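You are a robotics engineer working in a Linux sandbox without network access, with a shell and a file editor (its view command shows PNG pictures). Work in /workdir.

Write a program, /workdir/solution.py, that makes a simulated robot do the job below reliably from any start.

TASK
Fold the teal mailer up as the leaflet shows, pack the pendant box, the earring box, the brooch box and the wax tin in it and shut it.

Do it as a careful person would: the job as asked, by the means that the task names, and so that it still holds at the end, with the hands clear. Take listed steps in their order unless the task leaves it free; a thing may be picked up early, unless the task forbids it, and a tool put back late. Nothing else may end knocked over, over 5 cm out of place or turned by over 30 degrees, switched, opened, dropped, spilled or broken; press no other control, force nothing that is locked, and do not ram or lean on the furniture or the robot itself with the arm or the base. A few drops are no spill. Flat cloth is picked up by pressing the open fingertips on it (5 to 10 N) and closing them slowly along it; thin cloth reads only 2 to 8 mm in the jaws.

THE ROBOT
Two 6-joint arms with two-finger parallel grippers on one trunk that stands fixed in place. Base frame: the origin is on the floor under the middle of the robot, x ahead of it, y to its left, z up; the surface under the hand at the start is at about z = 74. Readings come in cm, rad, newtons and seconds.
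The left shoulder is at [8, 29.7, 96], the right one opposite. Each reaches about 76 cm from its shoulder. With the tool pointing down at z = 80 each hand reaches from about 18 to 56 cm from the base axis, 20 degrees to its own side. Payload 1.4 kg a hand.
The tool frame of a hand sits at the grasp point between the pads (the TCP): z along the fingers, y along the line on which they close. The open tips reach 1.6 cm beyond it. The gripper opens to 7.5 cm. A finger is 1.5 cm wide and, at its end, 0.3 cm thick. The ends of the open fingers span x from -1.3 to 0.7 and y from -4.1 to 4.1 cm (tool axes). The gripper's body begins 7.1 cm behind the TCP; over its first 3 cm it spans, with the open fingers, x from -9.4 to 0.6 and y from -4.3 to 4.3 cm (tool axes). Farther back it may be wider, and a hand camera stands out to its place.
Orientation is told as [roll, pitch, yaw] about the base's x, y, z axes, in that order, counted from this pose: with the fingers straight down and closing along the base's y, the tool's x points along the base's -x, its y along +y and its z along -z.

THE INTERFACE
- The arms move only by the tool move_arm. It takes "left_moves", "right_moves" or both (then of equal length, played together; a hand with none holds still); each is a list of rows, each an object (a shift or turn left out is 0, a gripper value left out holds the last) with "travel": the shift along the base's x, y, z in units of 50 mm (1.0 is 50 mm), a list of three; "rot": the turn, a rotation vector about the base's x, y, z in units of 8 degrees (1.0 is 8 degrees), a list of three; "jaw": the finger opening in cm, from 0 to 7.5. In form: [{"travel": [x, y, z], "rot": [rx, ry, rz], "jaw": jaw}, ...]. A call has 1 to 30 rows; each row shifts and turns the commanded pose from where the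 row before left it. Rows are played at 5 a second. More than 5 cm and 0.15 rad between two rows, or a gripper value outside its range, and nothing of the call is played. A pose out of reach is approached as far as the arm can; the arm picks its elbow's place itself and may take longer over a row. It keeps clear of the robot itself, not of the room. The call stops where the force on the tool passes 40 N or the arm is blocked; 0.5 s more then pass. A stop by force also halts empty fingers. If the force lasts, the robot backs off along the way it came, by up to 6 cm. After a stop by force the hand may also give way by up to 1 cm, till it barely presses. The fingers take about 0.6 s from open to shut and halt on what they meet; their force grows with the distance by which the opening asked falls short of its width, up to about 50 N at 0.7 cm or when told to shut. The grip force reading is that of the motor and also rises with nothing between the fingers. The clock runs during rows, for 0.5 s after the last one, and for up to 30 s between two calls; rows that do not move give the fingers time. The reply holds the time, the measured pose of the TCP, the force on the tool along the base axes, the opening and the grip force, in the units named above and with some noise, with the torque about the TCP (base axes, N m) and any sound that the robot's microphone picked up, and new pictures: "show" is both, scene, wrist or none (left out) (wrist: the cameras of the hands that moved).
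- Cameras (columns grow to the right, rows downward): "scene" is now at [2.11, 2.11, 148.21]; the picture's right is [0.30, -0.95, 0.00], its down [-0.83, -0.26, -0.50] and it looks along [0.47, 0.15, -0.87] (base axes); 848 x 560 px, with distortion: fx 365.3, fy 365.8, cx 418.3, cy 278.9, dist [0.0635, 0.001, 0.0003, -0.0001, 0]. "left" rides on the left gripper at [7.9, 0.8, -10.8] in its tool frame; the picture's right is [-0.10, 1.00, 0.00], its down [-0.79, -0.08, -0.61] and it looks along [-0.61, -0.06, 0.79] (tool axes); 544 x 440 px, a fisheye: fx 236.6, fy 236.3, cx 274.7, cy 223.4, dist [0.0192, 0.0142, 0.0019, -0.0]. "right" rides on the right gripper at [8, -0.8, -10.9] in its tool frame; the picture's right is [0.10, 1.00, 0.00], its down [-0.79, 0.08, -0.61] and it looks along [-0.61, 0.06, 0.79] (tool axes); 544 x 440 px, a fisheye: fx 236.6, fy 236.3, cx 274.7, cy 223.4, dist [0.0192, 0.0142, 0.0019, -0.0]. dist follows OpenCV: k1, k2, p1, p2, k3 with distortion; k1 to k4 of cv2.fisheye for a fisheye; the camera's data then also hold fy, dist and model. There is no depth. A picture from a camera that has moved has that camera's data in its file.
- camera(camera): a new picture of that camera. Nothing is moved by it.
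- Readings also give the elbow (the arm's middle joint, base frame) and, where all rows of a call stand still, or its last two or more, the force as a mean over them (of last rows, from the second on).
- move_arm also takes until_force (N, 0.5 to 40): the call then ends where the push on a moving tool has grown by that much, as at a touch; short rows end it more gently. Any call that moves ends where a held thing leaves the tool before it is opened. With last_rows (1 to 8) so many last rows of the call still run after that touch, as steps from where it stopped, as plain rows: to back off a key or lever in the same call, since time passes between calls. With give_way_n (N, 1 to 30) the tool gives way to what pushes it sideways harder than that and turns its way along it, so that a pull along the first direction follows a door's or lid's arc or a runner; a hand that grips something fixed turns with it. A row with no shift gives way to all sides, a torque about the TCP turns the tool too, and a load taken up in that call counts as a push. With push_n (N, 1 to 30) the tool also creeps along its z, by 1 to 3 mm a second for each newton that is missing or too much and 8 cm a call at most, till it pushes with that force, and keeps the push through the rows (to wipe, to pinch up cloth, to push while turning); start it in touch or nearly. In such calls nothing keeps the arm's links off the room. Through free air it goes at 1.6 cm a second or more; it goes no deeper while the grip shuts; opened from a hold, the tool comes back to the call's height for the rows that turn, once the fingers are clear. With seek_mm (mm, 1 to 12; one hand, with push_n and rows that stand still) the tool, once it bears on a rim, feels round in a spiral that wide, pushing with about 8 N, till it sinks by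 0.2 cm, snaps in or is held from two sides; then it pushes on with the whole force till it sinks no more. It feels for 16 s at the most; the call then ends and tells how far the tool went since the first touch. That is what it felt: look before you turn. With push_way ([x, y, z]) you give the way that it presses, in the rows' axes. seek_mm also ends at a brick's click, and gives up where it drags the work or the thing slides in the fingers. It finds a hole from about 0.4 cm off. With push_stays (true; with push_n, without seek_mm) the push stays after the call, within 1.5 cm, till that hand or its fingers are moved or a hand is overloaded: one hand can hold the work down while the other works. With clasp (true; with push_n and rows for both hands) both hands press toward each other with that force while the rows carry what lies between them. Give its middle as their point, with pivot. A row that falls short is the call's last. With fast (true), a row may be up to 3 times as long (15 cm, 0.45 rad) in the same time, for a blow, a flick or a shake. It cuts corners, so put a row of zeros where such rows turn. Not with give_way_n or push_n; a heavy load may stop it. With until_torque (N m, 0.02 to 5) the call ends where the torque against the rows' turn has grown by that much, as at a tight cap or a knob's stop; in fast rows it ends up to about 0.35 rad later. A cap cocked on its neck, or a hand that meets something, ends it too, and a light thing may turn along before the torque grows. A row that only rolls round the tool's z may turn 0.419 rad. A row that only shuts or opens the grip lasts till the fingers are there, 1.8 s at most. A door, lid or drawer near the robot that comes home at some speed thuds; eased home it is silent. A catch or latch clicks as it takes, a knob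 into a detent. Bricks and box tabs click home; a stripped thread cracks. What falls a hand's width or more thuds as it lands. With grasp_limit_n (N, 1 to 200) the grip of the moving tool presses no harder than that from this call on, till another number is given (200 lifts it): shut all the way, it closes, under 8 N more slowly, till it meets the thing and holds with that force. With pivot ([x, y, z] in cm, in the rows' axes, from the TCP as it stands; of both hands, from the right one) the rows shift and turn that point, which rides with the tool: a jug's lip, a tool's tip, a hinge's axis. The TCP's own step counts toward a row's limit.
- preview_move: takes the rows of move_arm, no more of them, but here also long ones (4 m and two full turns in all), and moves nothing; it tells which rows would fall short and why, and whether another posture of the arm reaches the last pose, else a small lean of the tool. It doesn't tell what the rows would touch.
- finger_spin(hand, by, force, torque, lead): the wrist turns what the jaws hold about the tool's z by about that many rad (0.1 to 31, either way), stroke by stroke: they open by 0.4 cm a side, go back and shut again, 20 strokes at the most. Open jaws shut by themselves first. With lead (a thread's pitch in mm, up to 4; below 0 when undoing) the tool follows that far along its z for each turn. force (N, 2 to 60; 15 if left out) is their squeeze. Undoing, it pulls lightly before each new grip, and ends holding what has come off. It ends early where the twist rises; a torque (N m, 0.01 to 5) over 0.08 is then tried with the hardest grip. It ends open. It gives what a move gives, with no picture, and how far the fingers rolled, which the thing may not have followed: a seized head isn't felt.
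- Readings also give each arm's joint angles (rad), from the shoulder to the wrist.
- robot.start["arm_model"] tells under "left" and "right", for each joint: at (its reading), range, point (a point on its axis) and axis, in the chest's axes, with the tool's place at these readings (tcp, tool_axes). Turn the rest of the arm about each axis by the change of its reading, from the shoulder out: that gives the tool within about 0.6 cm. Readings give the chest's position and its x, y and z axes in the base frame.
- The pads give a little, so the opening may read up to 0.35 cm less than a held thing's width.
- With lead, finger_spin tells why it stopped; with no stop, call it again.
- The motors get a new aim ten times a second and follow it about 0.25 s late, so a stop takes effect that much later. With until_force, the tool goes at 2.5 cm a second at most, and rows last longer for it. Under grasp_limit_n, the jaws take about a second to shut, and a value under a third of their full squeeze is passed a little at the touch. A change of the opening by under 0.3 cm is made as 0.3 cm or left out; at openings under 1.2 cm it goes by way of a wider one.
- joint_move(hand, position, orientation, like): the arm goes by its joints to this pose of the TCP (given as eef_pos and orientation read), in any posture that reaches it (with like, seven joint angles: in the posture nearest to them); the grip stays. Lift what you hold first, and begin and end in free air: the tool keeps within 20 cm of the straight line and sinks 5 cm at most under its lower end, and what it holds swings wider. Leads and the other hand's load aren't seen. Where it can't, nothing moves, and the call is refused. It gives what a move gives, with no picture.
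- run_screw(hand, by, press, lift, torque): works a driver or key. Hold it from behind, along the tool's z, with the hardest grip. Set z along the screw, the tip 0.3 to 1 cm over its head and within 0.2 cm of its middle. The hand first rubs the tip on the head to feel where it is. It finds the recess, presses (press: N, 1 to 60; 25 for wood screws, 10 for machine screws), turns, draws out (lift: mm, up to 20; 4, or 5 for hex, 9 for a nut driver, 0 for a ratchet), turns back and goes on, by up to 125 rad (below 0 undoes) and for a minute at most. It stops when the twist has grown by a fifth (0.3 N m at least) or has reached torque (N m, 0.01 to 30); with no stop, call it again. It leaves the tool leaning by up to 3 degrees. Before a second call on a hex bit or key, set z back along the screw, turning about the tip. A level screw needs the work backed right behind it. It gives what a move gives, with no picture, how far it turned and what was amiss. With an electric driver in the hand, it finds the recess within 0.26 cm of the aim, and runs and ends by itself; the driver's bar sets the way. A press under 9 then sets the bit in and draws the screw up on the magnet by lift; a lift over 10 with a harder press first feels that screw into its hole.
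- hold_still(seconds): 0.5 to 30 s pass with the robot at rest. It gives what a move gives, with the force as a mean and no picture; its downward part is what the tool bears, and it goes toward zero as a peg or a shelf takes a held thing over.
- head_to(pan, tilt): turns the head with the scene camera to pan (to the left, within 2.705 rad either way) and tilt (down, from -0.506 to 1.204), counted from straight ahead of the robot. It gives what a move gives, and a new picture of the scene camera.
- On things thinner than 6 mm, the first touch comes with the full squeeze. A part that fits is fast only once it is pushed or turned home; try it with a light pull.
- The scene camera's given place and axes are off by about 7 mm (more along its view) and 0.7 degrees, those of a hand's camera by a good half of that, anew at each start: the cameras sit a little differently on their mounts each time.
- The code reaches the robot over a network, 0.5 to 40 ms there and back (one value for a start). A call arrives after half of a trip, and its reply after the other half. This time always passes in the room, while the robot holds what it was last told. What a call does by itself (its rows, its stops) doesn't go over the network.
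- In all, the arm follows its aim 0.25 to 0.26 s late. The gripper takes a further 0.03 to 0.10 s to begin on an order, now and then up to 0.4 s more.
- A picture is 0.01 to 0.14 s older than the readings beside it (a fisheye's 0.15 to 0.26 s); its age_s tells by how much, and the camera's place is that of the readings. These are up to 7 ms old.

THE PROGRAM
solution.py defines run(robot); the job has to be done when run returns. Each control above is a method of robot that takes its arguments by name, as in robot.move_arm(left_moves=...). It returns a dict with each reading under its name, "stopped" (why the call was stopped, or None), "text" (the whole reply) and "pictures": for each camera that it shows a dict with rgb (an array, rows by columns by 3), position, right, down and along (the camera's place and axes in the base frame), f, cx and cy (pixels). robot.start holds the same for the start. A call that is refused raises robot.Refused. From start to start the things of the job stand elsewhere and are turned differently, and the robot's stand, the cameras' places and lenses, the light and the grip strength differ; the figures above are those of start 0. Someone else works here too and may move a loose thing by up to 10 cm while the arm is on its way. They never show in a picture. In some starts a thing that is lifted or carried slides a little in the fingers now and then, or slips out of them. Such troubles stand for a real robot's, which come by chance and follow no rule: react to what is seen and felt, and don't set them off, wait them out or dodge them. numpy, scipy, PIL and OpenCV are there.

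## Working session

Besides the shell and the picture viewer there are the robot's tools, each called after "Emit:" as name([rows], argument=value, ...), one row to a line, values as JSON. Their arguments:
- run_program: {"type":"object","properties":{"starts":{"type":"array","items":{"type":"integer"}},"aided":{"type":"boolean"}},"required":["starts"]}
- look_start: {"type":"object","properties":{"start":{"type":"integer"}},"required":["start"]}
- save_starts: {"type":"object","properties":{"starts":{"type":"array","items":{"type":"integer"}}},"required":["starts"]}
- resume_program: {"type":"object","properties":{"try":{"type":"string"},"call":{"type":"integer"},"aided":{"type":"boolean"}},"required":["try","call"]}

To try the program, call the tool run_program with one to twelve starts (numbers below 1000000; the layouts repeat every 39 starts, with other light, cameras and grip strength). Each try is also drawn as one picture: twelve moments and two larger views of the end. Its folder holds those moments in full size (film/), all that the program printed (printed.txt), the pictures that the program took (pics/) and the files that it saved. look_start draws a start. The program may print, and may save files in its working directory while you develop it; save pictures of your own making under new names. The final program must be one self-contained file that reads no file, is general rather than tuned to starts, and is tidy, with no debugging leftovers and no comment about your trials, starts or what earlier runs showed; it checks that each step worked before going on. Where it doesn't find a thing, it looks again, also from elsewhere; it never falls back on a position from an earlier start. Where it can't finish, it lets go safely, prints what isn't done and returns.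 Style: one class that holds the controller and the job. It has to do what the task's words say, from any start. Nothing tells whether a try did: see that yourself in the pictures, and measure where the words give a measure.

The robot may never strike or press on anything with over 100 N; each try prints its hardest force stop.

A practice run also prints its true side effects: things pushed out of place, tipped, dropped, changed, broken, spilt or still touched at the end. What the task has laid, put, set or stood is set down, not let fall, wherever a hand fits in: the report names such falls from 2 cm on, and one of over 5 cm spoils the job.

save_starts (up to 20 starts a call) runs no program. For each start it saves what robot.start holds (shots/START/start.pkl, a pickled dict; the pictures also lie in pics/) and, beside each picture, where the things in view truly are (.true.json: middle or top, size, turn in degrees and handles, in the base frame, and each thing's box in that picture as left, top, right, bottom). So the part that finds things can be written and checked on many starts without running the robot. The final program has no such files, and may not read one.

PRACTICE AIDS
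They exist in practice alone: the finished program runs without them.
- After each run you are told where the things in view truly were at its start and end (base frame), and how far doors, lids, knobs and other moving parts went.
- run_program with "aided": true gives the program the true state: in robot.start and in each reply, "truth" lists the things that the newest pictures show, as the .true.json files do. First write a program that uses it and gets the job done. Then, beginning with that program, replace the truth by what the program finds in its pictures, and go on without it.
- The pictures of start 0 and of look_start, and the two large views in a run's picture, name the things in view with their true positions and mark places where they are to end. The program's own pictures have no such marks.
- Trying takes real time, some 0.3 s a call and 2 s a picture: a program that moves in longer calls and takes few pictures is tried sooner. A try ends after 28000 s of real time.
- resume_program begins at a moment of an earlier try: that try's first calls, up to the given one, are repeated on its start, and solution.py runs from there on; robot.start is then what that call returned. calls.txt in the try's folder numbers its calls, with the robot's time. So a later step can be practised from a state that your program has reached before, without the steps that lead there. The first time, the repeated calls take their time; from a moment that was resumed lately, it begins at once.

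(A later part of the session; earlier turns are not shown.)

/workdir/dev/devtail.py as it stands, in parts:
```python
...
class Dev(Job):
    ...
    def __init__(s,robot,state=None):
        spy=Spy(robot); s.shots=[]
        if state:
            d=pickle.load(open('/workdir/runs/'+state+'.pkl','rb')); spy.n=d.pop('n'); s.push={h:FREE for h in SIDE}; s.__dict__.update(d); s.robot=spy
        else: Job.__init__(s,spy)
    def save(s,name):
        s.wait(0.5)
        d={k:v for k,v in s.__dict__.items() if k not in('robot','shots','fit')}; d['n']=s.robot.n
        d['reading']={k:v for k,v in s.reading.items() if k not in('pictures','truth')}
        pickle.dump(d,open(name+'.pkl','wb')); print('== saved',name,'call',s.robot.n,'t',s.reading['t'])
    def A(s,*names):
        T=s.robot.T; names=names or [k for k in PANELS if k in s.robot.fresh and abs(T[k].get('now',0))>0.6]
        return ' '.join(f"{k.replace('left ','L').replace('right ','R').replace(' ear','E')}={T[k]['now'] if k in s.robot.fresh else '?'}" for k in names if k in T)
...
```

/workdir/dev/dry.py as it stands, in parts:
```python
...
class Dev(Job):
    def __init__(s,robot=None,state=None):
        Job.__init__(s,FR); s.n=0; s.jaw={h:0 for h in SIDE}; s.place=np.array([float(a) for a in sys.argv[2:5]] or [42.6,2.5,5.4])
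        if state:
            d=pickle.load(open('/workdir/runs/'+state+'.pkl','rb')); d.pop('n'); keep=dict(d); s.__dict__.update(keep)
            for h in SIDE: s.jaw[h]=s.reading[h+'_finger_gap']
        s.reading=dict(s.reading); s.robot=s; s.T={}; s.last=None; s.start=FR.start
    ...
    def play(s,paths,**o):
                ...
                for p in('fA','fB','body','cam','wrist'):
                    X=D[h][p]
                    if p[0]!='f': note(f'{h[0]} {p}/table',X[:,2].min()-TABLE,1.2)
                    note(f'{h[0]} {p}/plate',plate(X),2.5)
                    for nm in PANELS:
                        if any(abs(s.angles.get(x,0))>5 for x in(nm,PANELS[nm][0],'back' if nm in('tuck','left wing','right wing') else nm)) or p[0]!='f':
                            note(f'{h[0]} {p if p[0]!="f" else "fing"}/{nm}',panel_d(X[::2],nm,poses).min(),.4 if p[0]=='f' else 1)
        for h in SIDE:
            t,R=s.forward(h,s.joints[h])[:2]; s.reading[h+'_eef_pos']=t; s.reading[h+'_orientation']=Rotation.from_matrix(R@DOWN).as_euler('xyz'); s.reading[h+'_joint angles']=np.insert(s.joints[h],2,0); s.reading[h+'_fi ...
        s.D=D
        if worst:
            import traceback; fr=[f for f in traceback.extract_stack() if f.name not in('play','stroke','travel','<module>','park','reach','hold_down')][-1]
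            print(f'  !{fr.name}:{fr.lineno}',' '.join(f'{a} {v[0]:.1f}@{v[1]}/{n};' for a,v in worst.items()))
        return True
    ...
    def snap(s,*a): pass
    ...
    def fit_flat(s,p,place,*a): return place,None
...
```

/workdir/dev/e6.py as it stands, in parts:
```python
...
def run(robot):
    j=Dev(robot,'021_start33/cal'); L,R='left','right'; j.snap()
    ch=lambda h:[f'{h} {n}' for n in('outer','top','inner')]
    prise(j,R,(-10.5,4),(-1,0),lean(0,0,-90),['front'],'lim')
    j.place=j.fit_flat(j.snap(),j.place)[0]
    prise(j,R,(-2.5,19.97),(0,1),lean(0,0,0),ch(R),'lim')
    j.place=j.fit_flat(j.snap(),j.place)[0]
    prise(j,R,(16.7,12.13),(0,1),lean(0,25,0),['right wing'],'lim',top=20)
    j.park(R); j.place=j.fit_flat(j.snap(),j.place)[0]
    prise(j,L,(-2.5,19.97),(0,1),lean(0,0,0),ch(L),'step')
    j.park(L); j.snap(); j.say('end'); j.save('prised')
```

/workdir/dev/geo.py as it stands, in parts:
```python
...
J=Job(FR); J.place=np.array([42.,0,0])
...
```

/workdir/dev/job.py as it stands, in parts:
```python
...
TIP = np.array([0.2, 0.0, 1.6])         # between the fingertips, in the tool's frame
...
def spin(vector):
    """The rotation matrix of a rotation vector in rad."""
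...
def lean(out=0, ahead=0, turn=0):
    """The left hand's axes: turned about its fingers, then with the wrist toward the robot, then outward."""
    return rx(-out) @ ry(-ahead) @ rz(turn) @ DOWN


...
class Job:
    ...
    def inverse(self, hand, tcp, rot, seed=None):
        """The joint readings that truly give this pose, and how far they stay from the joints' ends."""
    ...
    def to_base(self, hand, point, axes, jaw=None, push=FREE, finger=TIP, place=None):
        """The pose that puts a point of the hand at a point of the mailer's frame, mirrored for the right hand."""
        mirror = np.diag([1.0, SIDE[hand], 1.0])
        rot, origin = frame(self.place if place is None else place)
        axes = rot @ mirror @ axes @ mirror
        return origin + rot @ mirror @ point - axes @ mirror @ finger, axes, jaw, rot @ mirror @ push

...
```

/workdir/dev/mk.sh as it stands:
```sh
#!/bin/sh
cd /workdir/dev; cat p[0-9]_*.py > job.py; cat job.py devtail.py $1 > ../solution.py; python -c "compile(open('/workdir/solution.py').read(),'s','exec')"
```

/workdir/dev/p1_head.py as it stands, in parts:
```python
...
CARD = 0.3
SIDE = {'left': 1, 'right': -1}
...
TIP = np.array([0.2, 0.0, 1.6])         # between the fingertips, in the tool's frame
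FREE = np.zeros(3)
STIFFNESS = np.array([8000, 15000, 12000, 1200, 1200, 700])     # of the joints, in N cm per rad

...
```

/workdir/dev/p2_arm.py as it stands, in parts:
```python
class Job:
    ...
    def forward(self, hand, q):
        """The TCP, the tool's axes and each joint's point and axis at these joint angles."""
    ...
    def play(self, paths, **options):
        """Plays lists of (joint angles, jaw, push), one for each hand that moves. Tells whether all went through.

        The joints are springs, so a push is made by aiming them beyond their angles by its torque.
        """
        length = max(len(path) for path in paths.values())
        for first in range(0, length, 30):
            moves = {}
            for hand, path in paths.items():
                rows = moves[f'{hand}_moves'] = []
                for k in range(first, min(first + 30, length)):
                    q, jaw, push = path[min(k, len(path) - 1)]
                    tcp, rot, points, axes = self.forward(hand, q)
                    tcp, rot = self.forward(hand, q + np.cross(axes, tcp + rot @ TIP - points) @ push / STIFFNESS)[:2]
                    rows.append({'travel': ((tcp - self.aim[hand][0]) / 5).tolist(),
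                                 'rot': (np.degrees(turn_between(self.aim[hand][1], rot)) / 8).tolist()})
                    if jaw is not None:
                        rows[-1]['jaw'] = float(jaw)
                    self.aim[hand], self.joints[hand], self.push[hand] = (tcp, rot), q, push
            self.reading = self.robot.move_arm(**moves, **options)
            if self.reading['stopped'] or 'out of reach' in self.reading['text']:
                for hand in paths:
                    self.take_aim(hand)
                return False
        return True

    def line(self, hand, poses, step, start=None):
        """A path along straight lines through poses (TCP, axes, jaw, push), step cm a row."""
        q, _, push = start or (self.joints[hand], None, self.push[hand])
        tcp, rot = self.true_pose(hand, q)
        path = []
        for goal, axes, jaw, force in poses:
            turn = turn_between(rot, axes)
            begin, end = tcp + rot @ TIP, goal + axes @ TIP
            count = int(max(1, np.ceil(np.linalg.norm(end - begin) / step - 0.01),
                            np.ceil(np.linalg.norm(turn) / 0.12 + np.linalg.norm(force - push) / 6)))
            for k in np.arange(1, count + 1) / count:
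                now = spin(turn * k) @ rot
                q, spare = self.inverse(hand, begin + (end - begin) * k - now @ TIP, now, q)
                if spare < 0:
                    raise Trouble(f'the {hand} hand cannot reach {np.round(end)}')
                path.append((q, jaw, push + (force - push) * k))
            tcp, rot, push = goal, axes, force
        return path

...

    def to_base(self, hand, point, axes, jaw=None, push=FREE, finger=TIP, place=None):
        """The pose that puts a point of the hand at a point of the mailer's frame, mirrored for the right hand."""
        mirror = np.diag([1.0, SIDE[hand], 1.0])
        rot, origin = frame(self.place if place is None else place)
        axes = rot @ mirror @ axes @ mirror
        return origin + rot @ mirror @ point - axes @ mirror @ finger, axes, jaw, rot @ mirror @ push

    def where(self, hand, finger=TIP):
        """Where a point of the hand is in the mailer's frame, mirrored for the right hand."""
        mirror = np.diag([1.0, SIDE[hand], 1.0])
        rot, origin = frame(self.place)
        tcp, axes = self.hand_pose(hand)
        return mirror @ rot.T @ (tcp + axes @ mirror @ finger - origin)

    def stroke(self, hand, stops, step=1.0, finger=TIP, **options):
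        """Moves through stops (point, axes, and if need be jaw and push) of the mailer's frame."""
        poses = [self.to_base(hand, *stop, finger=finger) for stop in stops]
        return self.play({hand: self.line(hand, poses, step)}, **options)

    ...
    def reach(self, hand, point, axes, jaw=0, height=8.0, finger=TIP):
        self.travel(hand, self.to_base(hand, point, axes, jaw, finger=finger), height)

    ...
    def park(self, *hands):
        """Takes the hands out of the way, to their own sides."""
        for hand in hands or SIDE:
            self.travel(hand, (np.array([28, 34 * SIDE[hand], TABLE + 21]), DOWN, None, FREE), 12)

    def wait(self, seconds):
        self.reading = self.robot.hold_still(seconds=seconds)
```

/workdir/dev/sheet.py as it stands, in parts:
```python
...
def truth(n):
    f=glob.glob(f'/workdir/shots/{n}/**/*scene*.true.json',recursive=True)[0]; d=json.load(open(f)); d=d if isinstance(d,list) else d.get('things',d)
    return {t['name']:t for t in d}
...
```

View /tmp/sheet0.png

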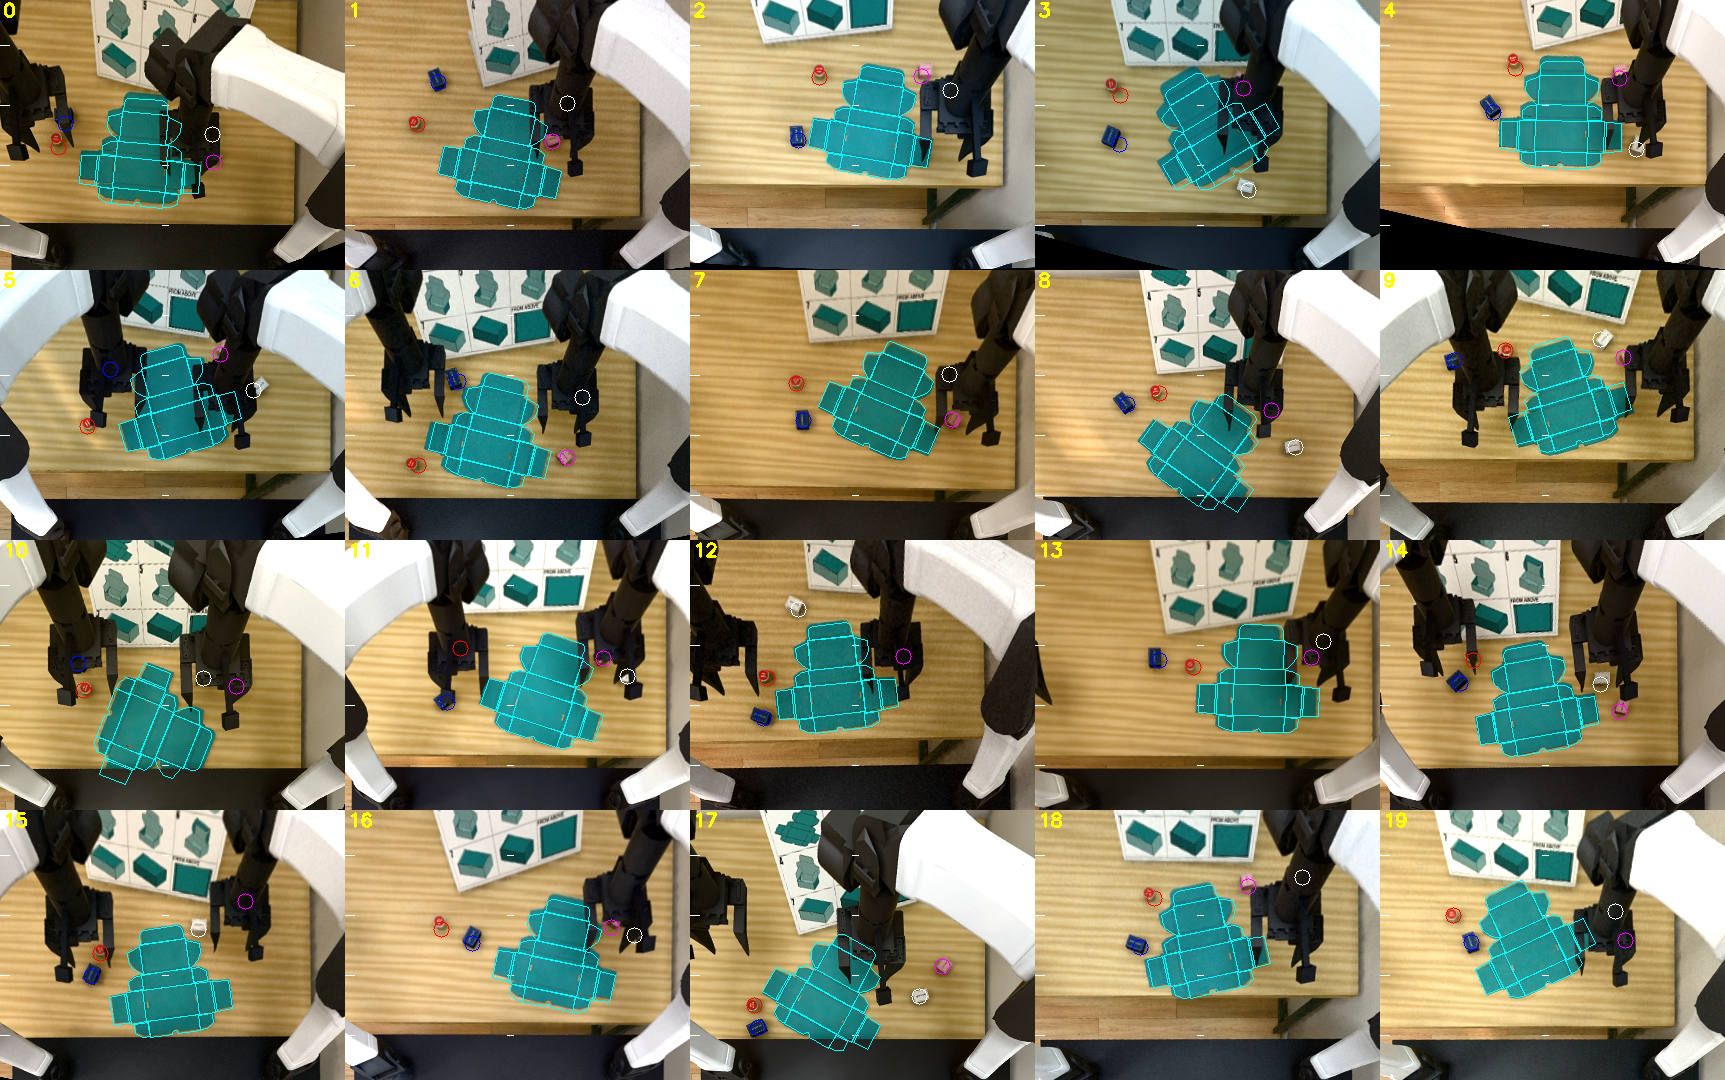

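View /tmp/sheet1.png

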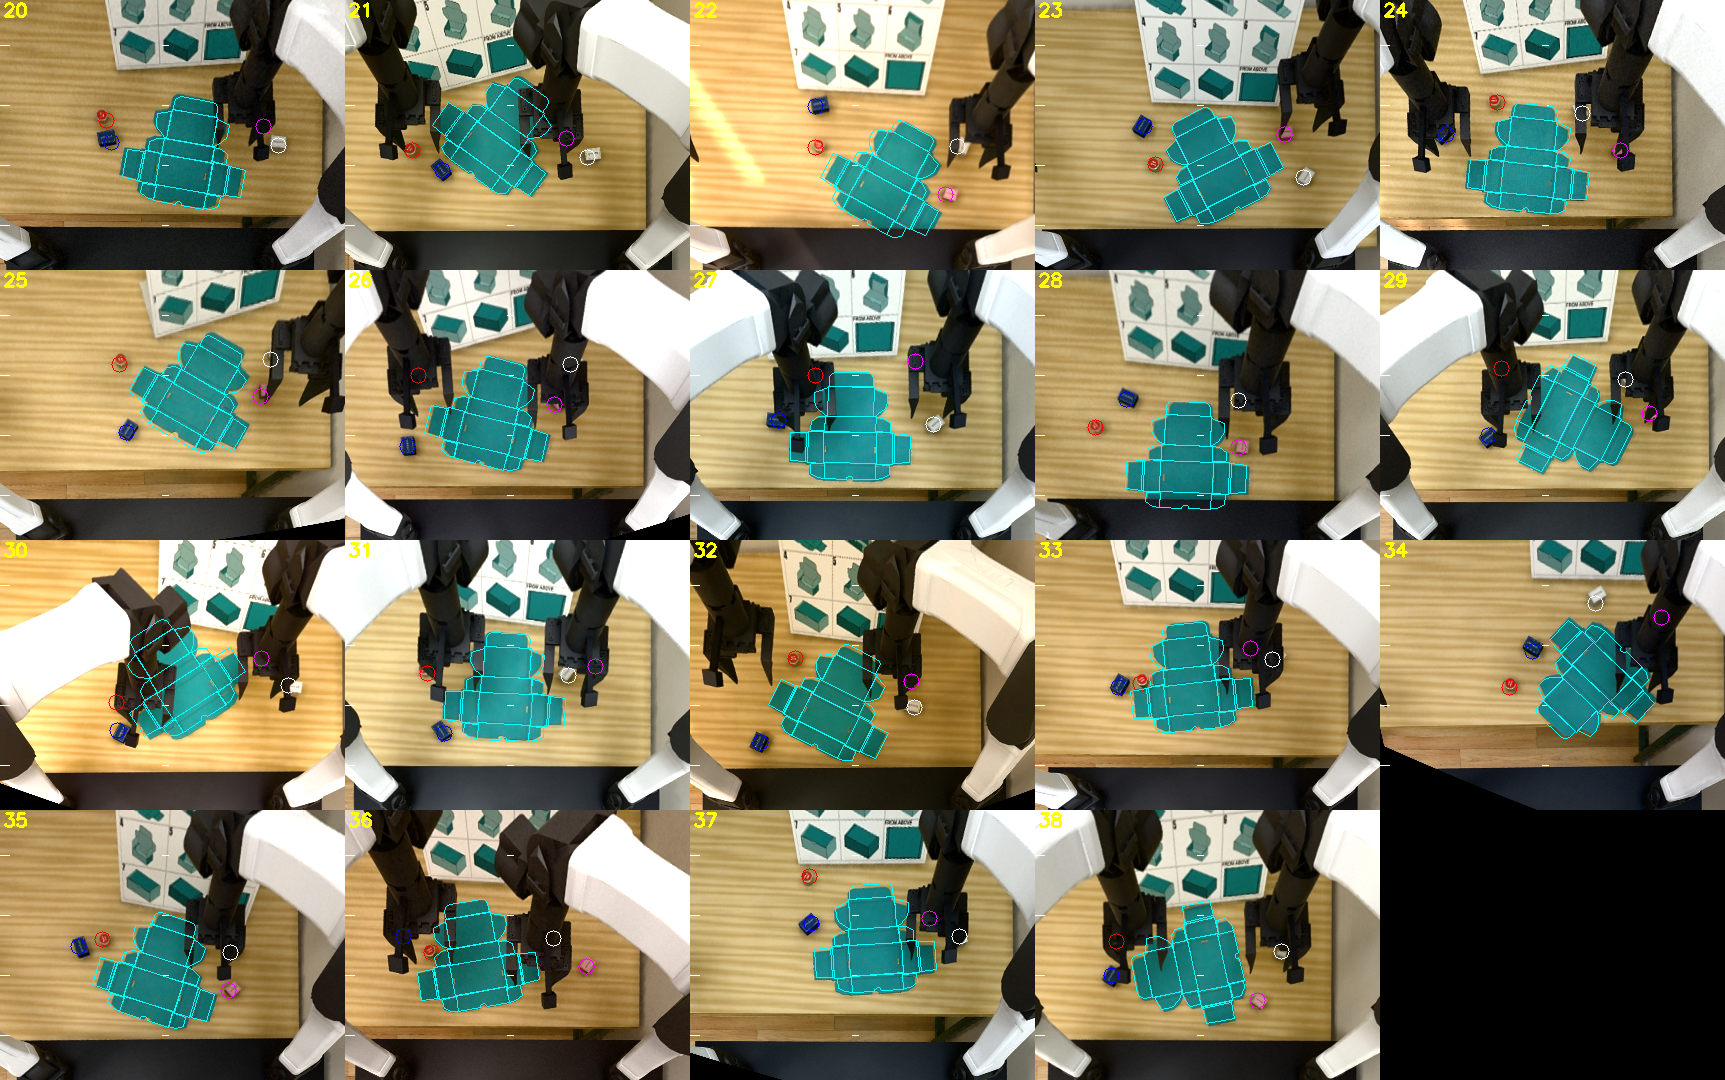

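```bash
cd /workdir/dev; python - <<'E'
from geo import *
from sheet import truth
def spare(h,edge,out,axes,place,top=20):
    J.place=np.array(place,float); out=np.array([*out,0.]); out/=np.linalg.norm(out); s=np.sign(axes[:,1]@out); c=np.cross(out,[0,0,1]); p=np.array([*edge,0])-6.8*out
    return min(J.inverse(h,*J.to_base(h,p,spin(c*np.radians(a))@axes,finger=np.array([.2,-s*3.4,1.6]))[:2])[1] for a in(-3,top))
for y in(0,6,12):
  for x in(30,34,38,40,42):
    print(y,x,'wing',[round(spare('left',(16,12.13),(0,1),lean(0,a,0),(x,y,0)),2) for a in(0,15,25,35,42)],'ear',[round(spare('left',(7,13.2),(0,1),lean(0,a,0),(x,y,0)),2) for a in(0,15,25)],'front',[round(spare('left',(-10.5,4),(-1,0),lean(a,0,-90),(x,y,0)),2) for a in(0,20)],'chain',[round(spare('left',(0,20),(0,1),lean(0,a,0),(x,y,0),24),2) for a in(0,20)])
far=[]
for n in range(39):
    T=truth(n)
    for k in('pendant box','wax tin','earring box','brooch box'):
        if k in T:
            c=np.array(T[k]['centre'][:2]); far.append((round(min(np.linalg.norm(c-[6,30*s]) for s in(1,-1)),1),n,k[:4],*c))
print(sorted(far)[::-1][:16]); print(sorted(far)[:5],len(far))
for a in(0,15,25,35,45):
    print(a,max(r for r in np.arange(40,80,.5) if J.inverse('left',np.array([6+r,30,74.3])-lean(0,a)@TIP,lean(0,a))[1]>0.03))
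E
```

```text
0 30 wing [-1.0, np.float64(0.6), np.float64(0.9), np.float64(0.92), np.float64(0.85)] ear [np.float64(0.47), np.float64(0.8), np.float64(0.86)] front [np.float64(0.65), np.float64(0.67)] chain [np.float64(0.69), np.float64(0.52)]
0 34 wing [-1.0, np.float64(0.45), np.float64(0.82), np.float64(0.93), np.float64(0.88)] ear [np.float64(0.35), np.float64(0.74), np.float64(1.0)] front [np.float64(0.56), np.float64(0.78)] chain [np.float64(0.63), np.float64(0.67)]
0 38 wing [-1.0, -1.0, np.float64(0.69), np.float64(0.95), np.float64(0.9)] ear [np.float64(0.15), np.float64(0.66), np.float64(0.95)] front [np.float64(0.44), np.float64(0.8)] chain [np.float64(0.55), np.float64(0.83)]
0 40 wing [-1.0, -1.0, np.float64(0.58), np.float64(0.96), np.float64(0.92)] ear [-1.0, np.float64(0.61), np.float64(0.92)] front [np.float64(0.38), np.float64(0.74)] chain [np.float64(0.5), np.float64(0.92)]
0 42 wing [-1.0, -1.0, -1.0, np.float64(0.91), np.float64(0.93)] ear [-1.0, np.float64(0.54), np.float64(0.88)] front [np.float64(0.31), np.float64(0.67)] chain [np.float64(0.44), np.float64(0.98)]
6 30 wing [np.float64(0.31), np.float64(0.78), np.float64(1.03), np.float64(0.92), np.float64(0.8)] ear [np.float64(0.62), np.float64(0.9), np.float64(0.71)] front [np.float64(0.74), np.float64(0.48)] chain [np.float64(0.79), np.float64(0.42)]
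6 34 wing [-1.0, np.float64(0.67), np.float64(1.01), np.float64(0.98), np.float64(0.94)] ear [np.float64(0.52), np.float64(0.91), np.float64(0.88)] front [np.float64(0.65), np.float64(0.6)] chain [np.float64(0.77), np.float64(0.58)]
6 38 wing [-1.0, np.float64(0.5), np.float64(0.9), np.float64(1.0), np.float64(0.96)] ear [np.float64(0.39), np.float64(0.83), np.float64(1.03)] front [np.float64(0.54), np.float64(0.74)] chain [np.float64(0.69), np.float64(0.75)]
6 40 wing [-1.0, np.float64(0.2), np.float64(0.84), np.float64(1.01), np.float64(0.98)] ear [np.float64(0.29), np.float64(0.79), np.float64(1.04)] front [np.float64(0.49), np.float64(0.75)] chain [np.float64(0.64), np.float64(0.84)]
6 42 wing [-1.0, -1.0, np.float64(0.75), np.float64(1.01), np.float64(0.99)] ear [np.float64(0.14), np.float64(0.73), np.float64(1.05)] front [np.float64(0.43), np.float64(0.68)] chain [np.float64(0.59), np.float64(0.93)]
12 30 wing [np.float64(0.48), np.float64(0.93), np.float64(1.03), np.float64(0.83), np.float64(0.7)] ear [np.float64(0.75), np.float64(0.81), np.float64(0.62)] front [np.float64(0.57), np.float64(0.32)] chain [np.float64(0.76), np.float64(0.38)]
12 34 wing [np.float64(0.28), np.float64(0.83), np.float64(1.08), np.float64(1.01), np.float64(0.88)] ear [np.float64(0.65), np.float64(1.0), np.float64(0.79)] front [np.float64(0.69), np.float64(0.47)] chain [np.float64(0.89), np.float64(0.54)]
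12 38 wing [-1.0, np.float64(0.69), np.float64(1.06), np.float64(1.05), np.float64(1.04)] ear [np.float64(0.53), np.float64(0.98), np.float64(0.97)] front [np.float64(0.61), np.float64(0.62)] chain [np.float64(0.81), np.float64(0.72)]
12 40 wing [-1.0, np.float64(0.6), np.float64(1.0), np.float64(1.06), np.float64(1.05)] ear [np.float64(0.46), np.float64(0.93), np.float64(1.07)] front [np.float64(0.56), np.float64(0.7)] chain [np.float64(0.76), np.float64(0.81)]
12 42 wing [-1.0, np.float64(0.44), np.float64(0.93), np.float64(1.07), np.float64(1.06)] ear [np.float64(0.37), np.float64(0.88), np.float64(1.08)] front [np.float64(0.5), np.float64(0.67)] chain [np.float64(0.71), np.float64(0.9)]
[(np.float64(69.2), 34, 'broo', np.float64(73.9), np.float64(-16.8)), (np.float64(69.1), 4, 'wax ', np.float64(72.1), np.float64(9.7)), (np.float64(68.3), 37, 'wax ', np.float64(72.7), np.float64(15.1)), (np.float64(66.8), 9, 'broo', np.float64(71.8), np.float64(-18.6)), (np.float64(66.6), 18, 'broo', np.float64(72.5), np.float64(-34.2)), (np.float64(66.6), 12, 'broo', np.float64(71.7), np.float64(18.8)), (np.float64(65.7), 2, 'wax ', np.float64(69.1), np.float64(11.8)), (np.float64(65.1), 18, 'earr', np.float64(69.6), np.float64(-16.2)), (np.float64(64.4), 9, 'wax ', np.float64(68.2), np.float64(13.2)), (np.float64(64.1), 2, 'earr', np.float64(69.6), np.float64(-22.3)), (np.float64(63.9), 34, 'earr', np.float64(69.3), np.float64(-38.7)), (np.float64(62.9), 4, 'earr', np.float64(68.7), np.float64(-24.7)), (np.float64(61.9), 1, 'pend', np.float64(67.6), np.float64(23.7)), (np.float64(61.8), 5, 'earr', np.float64(66.7), np.float64(-18.6)), (np.float64(61.6), 3, 'earr', np.float64(65.6), np.float64(-14.4)), (np.float64(61.2), 18, 'wax ', np.float64(65.4), np.float64(15.3))]
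[(np.float64(16.6), 17, 'pend', np.float64(22.5), np.float64(32.1)), (np.float64(21.7), 32, 'pend', np.float64(27.6), np.float64(31.5)), (np.float64(23.8), 6, 'wax ', np.float64(29.8), np.float64(30.6)), (np.float64(24.2), 17, 'wax ', np.float64(29.9), np.float64(33.5)), (np.float64(24.3), 22, 'earr', np.float64(30.3), np.float64(-30.0))] 156
0 48.5
15 55.5
25 60.0
35 64.5
45 68.5
```

```bash
cd /workdir/dev; sed -i "s/(16.7,12.13),(0,1),lean(0,25,0)/(16.7,12.13),(0,1),lean(0,37,0)/" e6.py; ./mk.sh e6.py; python dry.py e6.py
```

```text
dry ok
```

Emit:
resume_program(try="021_start33", call=50, aided=true)

```text
start 33: the program crashed; ended at 82 s after 10 calls; force stops 0; side effects: none; picture: runs/025_start33/film.png
truly, at the start (base frame, cm): teal mailer middle [42.1, 2.7, 74.1], turned -84.0 degrees; pendant box middle [45.8, 27.1, 74.9], turned -30.0 degrees; teal mailer inside top [42.5, 2.7, 74.3], turned -84.0 degrees; earring box middle [59.0, -16.9, 74.9], turned -66.0 degrees; brooch box middle [55.1, -24.2, 74.9], turned 57.0 degrees; wax tin middle [47.3, 19.7, 74.8], turned -55.0 degrees; teal mailer right front ear middle [35.5, -8.7, 74.1], turned to -0.0 degrees (shut 90.0, open 0.0); teal mailer right outer wall middle [43.2, -8.8, 74.1], turned to -0.0 degrees (shut 90.0, open 0.0); teal mailer front wall middle [34.4, 1.9, 74.1], turned to 0.0 degrees (shut 90.0, open 0.0); teal mailer right wall top middle [43.5, -11.7, 74.1], turned to -0.0 degrees (shut 90.0, open 0.0); teal mailer right inner wall middle [43.8, -14.6, 74.1], turned to -0.0 degrees (shut 90.0, open 0.0); teal mailer right back ear middle [50.8, -7.2, 74.1], turned to 0.0 degrees (shut 90.0, open 0.0); teal mailer left front ear middle [33.5,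 12.6, 74.1], turned to -0.0 degrees (shut 90.0, open 0.0); teal mailer back wall middle [49.9, 3.4, 74.1], turned to -0.0 degrees (shut 90.0, open 0.0); teal mailer left outer wall middle [41.0, 14.1, 74.1], turned to -0.0 degrees (shut 90.0, open 0.0); teal mailer right lid wing middle [58.5, -5.4, 74.1], turned to 0.0 degrees (shut 90.0, open 0.0)
truly, at the end (base frame, cm): teal mailer middle [41.1, 2.5, 74.2], turned -85.0 degrees; pendant box middle [45.8, 27.1, 74.9], turned -30.0 degrees; teal mailer inside top [41.5, 2.5, 74.3], turned -85.0 degrees; earring box middle [59.0, -16.9, 74.9], turned -66.0 degrees; brooch box middle [55.1, -24.2, 74.9], turned 57.0 degrees; wax tin middle [47.3, 19.7, 74.8], turned -55.0 degrees; teal mailer front wall middle [33.4, 1.8, 74.2], turned to 0.1 degrees (shut 90.0, open 0.0); teal mailer right front ear middle [34.4, -8.8, 74.2], turned to 0.0 degrees (shut 90.0, open 0.0); teal mailer right outer wall middle [42.1, -9.0, 74.2], turned to 0.0 degrees (shut 90.0, open 0.0); teal mailer right wall top middle [42.4, -11.9, 74.2], turned to -0.0 degrees (shut 90.0, open 0.0); teal mailer back wall middle [48.9, 3.2, 74.2], turned to -0.0 degrees (shut 90.0, open 0.0); teal mailer left front ear middle [32.6, 12.5, 74.2], turned to 0.0 degrees (shut 90.0, open 0.0); teal mailer right back ear middle [49.7, -7.5, 74.2], turned to 0.0 degrees (shut 90.0, open 0.0); teal mailer right inner wall middle [42.6, -14.8, 74.2], turned to -0.0 degrees (shut 90.0, open 0.0); teal mailer left outer wall middle [40.1, 14.0, 74.2], turned to 0.0 degrees (shut 90.0, open 0.0); teal mailer left wall top middle [39.9, 16.9, 74.2], turned to 0.0 degrees (shut 90.0, open 0.0)
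truly, parts that move: teal mailer right front ear turns from 90 (shut) to 0 (open) degrees: -0 at the start, -0 to -0 on the way, 0 at the end; teal mailer right outer wall turns from 90 (shut) to 0 (open) degrees: -0 at the start, -0 to -0 on the way, 0 at the end; teal mailer front wall turns from 90 (shut) to 0 (open) degrees: 0 at the start, 0 to 11.6 on the way, 0.1 at the end; teal mailer right wall top turns from 90 (shut) to 0 (open) degrees: -0 at the start, -0 to -0 on the way, -0 at the end; teal mailer right inner wall turns from 90 (shut) to 0 (open) degrees: -0 at the start, -0 to -0 on the way, -0 at the end; teal mailer right back ear turns from 90 (shut) to 0 (open) degrees: 0 at the start, 0 to 0 on the way, 0 at the end; teal mailer left front ear turns from 90 (shut) to 0 (open) degrees: -0 at the start, -0 to -0 on the way, 0 at the end; teal mailer back wall turns from 90 (shut) to 0 (open) degrees: -0 at the start, -0 to -0 on the way, -0 at the end
  down B [-3.53  3.93  0.33] A [-11.01   3.92  -0.04] F [-2. -1. 10.] gap 7.49 g 0.0 front=0.0
  shut B [-4.47  4.07  0.22] A [-10.6    4.03   0.01] F [-2.  2. 12.] gap 6.14 g 8.1 front=0.0
  8 B [-4.55  4.06  0.22] A [-10.59   4.03   1.09] F [-4. -1.  6.] gap 6.1 g 4.6 front=11.6
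  16 B [-5.63  4.04  0.43] A [-8.73  4.04  1.3 ] F [3. 3. 4.] gap 3.22 g 0.0 front=0.1
  24 B [-6.41  3.97  0.66] A [-7.97  3.97  1.36] F [-1. -0. -0.] gap 1.71 g 0.0 front=0.1
  held B [-7.15  3.94  1.  ] A [-7.15  3.94  1.  ] F [ 0.  1. -1.] gap 0.0 g 8.6 front=0.1
Traceback (most recent call last):
  File "solution.py", line 615, in run
    prise(j,R,(-10.5,4),(-1,0),lean(0,0,-90),['front'],'lim')
    ~~~~~^^^^^^^^^^^^^^^^^^^^^^^^^^^^^^^^^^^^^^^^^^^^^^^^^^^^
  File "solution.py", line 611, in prise
    j.stroke(h,[(p+[0,0,CARD],R(top),7.5),(p+[0,0,3],R(top),7.5)],1,B(7.5)); j.snap(); j.say('rest')
    ~~~~~~~~^^^^^^^^^^^^^^^^^^^^^^^^^^^^^^^^^^^^^^^^^^^^^^^^^^^^^^^^^^^^^^^
  File "solution.py", line 328, in stroke
    return self.play({hand: self.line(hand, poses, step)}, **options)
                            ~~~~~~~~~^^^^^^^^^^^^^^^^^^^
  File "solution.py", line 290, in line
    raise Trouble(f'the {hand} hand cannot reach {np.round(end)}')
<run_path>.Trouble: the right hand cannot reach [35. -2. 79.]
```

```bash
cd /workdir/dev; python - <<'E'
import re
s=open('p1_head.py').read()
s=s.replace("FREE = np.zeros(3)\n","FREE = np.zeros(6)                      # a push: force, and torque about the TCP\n")
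s=s.replace("[8000, 15000, 12000, 1200, 1200, 700]","[15000, 25000, 14000, 1400, 1400, 670]")
open('p1_head.py','w').write(s)
s=open('p2_arm.py').read()
s=s.replace("""                    tcp, rot = self.forward(hand, q + np.cross(axes, tcp + rot @ TIP - points) @ push / STIFFNESS)[:2]
""","""                    torques = np.cross(axes, tcp - points) @ push[:3] + axes @ push[3:]
                    tcp, rot = self.forward(hand, q + torques / STIFFNESS)[:2]
""")
s=s.replace("np.linalg.norm(force - push) / 6)))","np.linalg.norm((force - push)[:3]) / 6)))")
s=s.replace("jaw=None, push=FREE, finger=TIP, place=None):","jaw=None, force=(0, 0, 0), finger=TIP, place=None):")
s=s.replace("""        return origin + rot @ mirror @ point - axes @ mirror @ finger, axes, jaw, rot @ mirror @ push
""","""        arm, force = axes @ mirror @ finger, rot @ mirror @ force
        return origin + rot @ mirror @ point - arm, axes, jaw, np.r_[force, np.cross(arm, force)]
""")
open('p2_arm.py','w').write(s)
s=open('devtail.py').read()
s=s.replace("s.push={h:FREE for h in SIDE}; s.__dict__.update(d); s.robot=spy","s.push={h:FREE for h in SIDE}; s.__dict__.update(d); s.robot=spy; s.push={h:p if len(p)==6 else FREE for h,p in s.push.items()}")
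open('devtail.py','w').write(s)
s=open('dry.py').read()
s=s.replace("            for h in SIDE: s.jaw[h]=s.reading[h+'_finger_gap']","            s.push={h:p if len(p)==6 else FREE for h,p in s.push.items()}\n            for h in SIDE: s.jaw[h]=s.reading[h+'_finger_gap']")
s=s.replace("s.reading[h+'_finger_gap']=s.jaw[h]","s.reading[h+'_finger_gap']=s.jaw[h] if 'grasp_limit_n' not in o or s.jaw[h]>0 else 6.1")
open('dry.py','w').write(s)
E
cat > e6.py <<'E'
def prise(j,h,edge,out,axes,names,F=20,top=18,lim=12,steps=(6,12)):
    out=np.array([*out,0.]); s=np.sign(axes[:,1]@out); c=np.cross(out,[0,0,1])
    x=0.2-0.5*np.clip(axes[2,0]/0.1,-1,1); R=lambda a:spin(c*np.radians(a))@axes
    B=lambda jaw:np.array([x,-s*jaw/2,1.6]); A=lambda:np.array([x,s*j.reading[h+'_finger_gap']/2,1.6])
    p=np.array([*edge,0])-7.1*out; dn=[0,0,-F]
    def say(t): print(f"  {t} B {j.where(h,B(j.reading[h+'_finger_gap']))} A {j.where(h,A())} F {np.round(j.reading[h+'_force'])} gap {j.reading[h+'_finger_gap']} g {j.reading[h+'_gripper_force']}",j.A(*names))
    j.reach(h,p+[0,0,1.3],R(-3),7.5,4,B(7.5)); j.snap()
    j.stroke(h,[(p+[0,0,CARD-.1],R(-4)),(p+[0,0,CARD-.1],R(-4),7.5,dn)],.5,B(7.5)); say('down')
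    j.stroke(h,[(p+.3*out+[0,0,CARD-.1],R(-4),0,dn)],.5,B(6.6),grasp_limit_n=lim); j.wait(.5); say('shut')
    g=max(5.5,j.reading[h+'_finger_gap']); p=j.where(h,B(g))*[1,1,0]
    for a in(*steps,top): j.stroke(h,[(p+[0,0,CARD-.1],R(a),None,dn)],.5,B(g)); say(a)
    j.wait(2); say('held')
    j.stroke(h,[(p+[0,0,CARD],R(top),7.5),(p+[0,0,3],R(0),7.5)],1,B(g)); j.snap(); j.say('rest')
def run(robot):
    j=Dev(robot,'021_start33/cal'); L,R='left','right'; j.snap()
    ch=lambda h:[f'{h} {n}' for n in('outer','top','inner')]
    prise(j,R,(-10.5,4),(-1,0),lean(0,0,-90),['front'])
    j.place=j.fit_flat(j.snap(),j.place)[0]
    prise(j,R,(-2.5,19.97),(0,1),lean(0,10,0),ch(R),15,20,10)
    j.place=j.fit_flat(j.snap(),j.place)[0]
    prise(j,R,(16.7,12.13),(0,1),lean(0,37,0),['right wing'],12,18,9)
    j.park(R); j.place=j.fit_flat(j.snap(),j.place)[0]
    prise(j,L,(-2.5,19.97),(0,1),lean(0,10,0),ch(L),20,20,12,())
    j.park(L); j.snap(); j.say('end'); j.save('prised')
E
./mk.sh e6.py; python dry.py e6.py
```

```text
dry ok
```

Emit:
resume_program(try="021_start33", call=50, aided=true)

```text
start 33: the program ran to its end; ended at 134 s after 50 calls; force stops 0; side effects: none; picture: runs/026_start33/film.png
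truly, at the start (base frame, cm): teal mailer middle [42.1, 2.7, 74.1], turned -84.0 degrees; pendant box middle [45.8, 27.1, 74.9], turned -30.0 degrees; teal mailer inside top [42.5, 2.7, 74.3], turned -84.0 degrees; earring box middle [59.0, -16.9, 74.9], turned -66.0 degrees; brooch box middle [55.1, -24.2, 74.9], turned 57.0 degrees; wax tin middle [47.3, 19.7, 74.8], turned -55.0 degrees; teal mailer right front ear middle [35.5, -8.7, 74.1], turned to -0.0 degrees (shut 90.0, open 0.0); teal mailer right outer wall middle [43.2, -8.8, 74.1], turned to -0.0 degrees (shut 90.0, open 0.0); teal mailer front wall middle [34.4, 1.9, 74.1], turned to 0.0 degrees (shut 90.0, open 0.0); teal mailer right wall top middle [43.5, -11.7, 74.1], turned to -0.0 degrees (shut 90.0, open 0.0); teal mailer right inner wall middle [43.8, -14.6, 74.1], turned to -0.0 degrees (shut 90.0, open 0.0); teal mailer right back ear middle [50.8, -7.2, 74.1], turned to 0.0 degrees (shut 90.0, open 0.0); teal mailer left front ear middle [33.5, 12.6, 74.1], turned to -0.0 degrees (shut 90.0, open 0.0); teal mailer back wall middle [49.9, 3.4, 74.1], turned to -0.0 degrees (shut 90.0, open 0.0); teal mailer left outer wall middle [41.0, 14.1, 74.1], turned to -0.0 degrees (shut 90.0, open 0.0); teal mailer right lid wing middle [58.5, -5.4, 74.1], turned to 0.0 degrees (shut 90.0, open 0.0)
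truly, at the end (base frame, cm): teal mailer middle [41.7, 2.6, 74.2], turned -84.0 degrees; pendant box middle [45.8, 27.1, 74.9], turned -30.0 degrees; teal mailer inside top [42.1, 2.6, 74.3], turned -84.0 degrees; earring box middle [59.0, -16.9, 74.9], turned -66.0 degrees; brooch box middle [55.1, -24.2, 74.9], turned 57.0 degrees; wax tin middle [47.3, 19.7, 74.8], turned -55.0 degrees; teal mailer left inner wall middle [40.0, 19.9, 74.2], turned to -1.1 degrees (shut 90.0, open 0.0); teal mailer left wall top middle [40.3, 17.0, 74.2], turned to 1.3 degrees (shut 90.0, open 0.0); teal mailer left front ear middle [33.0, 12.5, 74.4], turned to -0.0 degrees (shut 90.0, open 0.0); teal mailer left outer wall middle [40.6, 14.0, 74.2], turned to -0.0 degrees (shut 90.0, open 0.0); teal mailer right inner wall middle [43.3, -14.8, 74.2], turned to -1.1 degrees (shut 90.0, open 0.0); teal mailer right front ear middle [35.1, -8.9, 74.4], turned to 0.0 degrees (shut 90.0, open 0.0); teal mailer right wall top middle [43.1, -11.9, 74.2], turned to 1.0 degrees (shut 90.0, open 0.0); teal mailer left back ear middle [48.3, 14.0, 74.2], turned to 0.2 degrees (shut 90.0, open 0.0); teal mailer right outer wall middle [42.8, -8.9, 74.2], turned to 0.1 degrees (shut 90.0, open 0.0); teal mailer front wall middle [33.9, 1.8, 74.4], turned to 5.5 degrees (shut 90.0, open 0.0)
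truly, parts that move: teal mailer right front ear turns from 90 (shut) to 0 (open) degrees: -0 at the start, -0 to -0 on the way, 0 at the end; teal mailer right outer wall turns from 90 (shut) to 0 (open) degrees: -0 at the start, -0.2 to 0.1 on the way, 0.1 at the end; teal mailer front wall turns from 90 (shut) to 0 (open) degrees: 0 at the start, 0 to 20.3 on the way, 5.5 at the end; teal mailer right wall top turns from 90 (shut) to 0 (open) degrees: -0 at the start, -0 to 12.3 on the way, 1 at the end; teal mailer right inner wall turns from 90 (shut) to 0 (open) degrees: -0 at the start, -1.2 to 13.4 on the way, -1.1 at the end; teal mailer right back ear turns from 90 (shut) to 0 (open) degrees: 0 at the start, 0 to 0.4 on the way, 0.4 at the end; teal mailer left front ear turns from 90 (shut) to 0 (open) degrees: -0 at the start, -0 to -0 on the way, -0 at the end; teal mailer back wall turns from 90 (shut) to 0 (open) degrees: -0 at the start, -0.1 to -0 on the way, -0 at the end
t=0.0
  shut B [-5.44  4.44 -0.44] A [-11.19   4.43  -0.52] F [-0.  1. 29.] gap 5.75 g 10.9 front=0.2
  6 B [-5.31  4.38 -0.16] A [-11.01   4.38   0.33] F [-3.  2. 25.] gap 5.72 g 9.0 front=6.8
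  12 B [-5.32  4.33 -0.19] A [-10.92   4.33   0.87] F [-2.  1. 27.] gap 5.7 g 7.8 front=13.3
  18 B [-5.43  4.27 -0.12] A [-10.67   4.29   1.51] F [ 1.  3. 28.] gap 5.49 g 12.0 front=20.3
  held B [-5.43  4.27 -0.12] A [-10.66   4.29   1.51] F [ 0.  3. 27.] gap 5.48 g 12.2 front=20.3
rest [62] front=5.5 P [42.   2.6  5.5]
  down B [-2.75 13.33 -0.12] A [-2.73 20.74 -0.44] F [-1.  5. 23.] gap 7.42 g 0.1 Router=0.1 Rtop=0.0 Rinner=-0.0
  shut B [-2.71 13.87 -0.17] A [-2.71 20.28 -0.39] F [ 1.  1. 24.] gap 6.42 g 6.5 Router=-0.1 Rtop=0.6 Rinner=-0.2
  6 B [-2.7  13.94 -0.09] A [-2.68 20.08  0.54] F [-0. -1. 19.] gap 6.18 g 9.7 Router=-0.2 Rtop=4.9 Rinner=5.0
  12 B [-2.68 14.   -0.06] A [-2.67 20.03  1.16] F [-1. -0. 20.] gap 6.15 g 8.2 Router=-0.2 Rtop=8.2 Rinner=8.5
  20 B [-2.67 14.33 -0.03] A [-2.67 19.61  1.92] F [ 2.  1. 19.] gap 5.62 g 7.2 Router=-0.2 Rtop=12.3 Rinner=13.4
  held B [-2.67 14.34 -0.03] A [-2.67 19.62  1.92] F [ 1.  1. 20.] gap 5.62 g 7.5 Router=-0.2 Rtop=12.3 Rinner=13.4
rest [74] front=5.5 Rtop=1.3 Rinner=-1.2 P [41.9  2.6  6. ]
  down B [16.17  5.42 -0.48] A [16.34 12.87 -0.71] F [-6.  1. 20.] gap 7.46 g 0.2 Rwing=0.0
  shut B [16.26  5.87 -0.48] A [16.35 12.6  -0.68] F [-4. -0. 20.] gap 6.74 g 6.7 Rwing=0.1
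  6 B [16.22  5.97 -0.35] A [16.28 12.35  0.29] F [-1. -2. 14.] gap 6.41 g 8.0 Rwing=11.3
  12 B [16.26  6.23 -0.31] A [16.28 12.16  0.96] F [ 1.  0. 15.] gap 6.07 g 6.9 Rwing=20.2
  18 B [16.28  6.47 -0.27] A [16.26 11.87  1.52] F [ 1.  1. 15.] gap 5.69 g 4.9 Rwing=27.6
  held B [16.22  7.04 -0.19] A [16.21 10.9   1.05] F [ 1. -0. 12.] gap 4.06 g 0.1 Rwing=9.8
rest [86] Rtop=1.0 Rinner=-1.1 Rwing=9.8 P [41.9  2.6  5.9]
  down B [-2.98 13.47 -0.32] A [-2.95 20.89 -0.59] F [-0. -7. 27.] gap 7.42 g 0.1 Louter=0.0 Ltop=-0.0 Linner=-0.0
  shut B [-2.97 14.07 -0.38] A [-2.93 20.81 -0.55] F [-0. -2. 28.] gap 6.75 g 7.0 Louter=-0.1 Ltop=0.9 Linner=0.2
  20 B [-2.82 13.97 -0.08] A [-2.85 19.9   1.95] F [ 0. -1. 24.] gap 6.26 g 9.5 Louter=-0.2 Ltop=11.3 Linner=12.7
  held B [-2.82 13.97 -0.08] A [-2.85 19.9   1.95] F [ 0. -0. 25.] gap 6.26 g 9.1 Louter=-0.2 Ltop=11.3 Linner=12.7
rest [97] front=5.5 Ltop=1.3 Linner=-1.1 P [41.6  2.5  5.3]
end [99] front=5.5 Ltop=1.3 Rtop=1.0 Linner=-1.1 Rinner=-1.1 P [41.6  2.6  5.5]
== saved prised call 100 t 134.3
```

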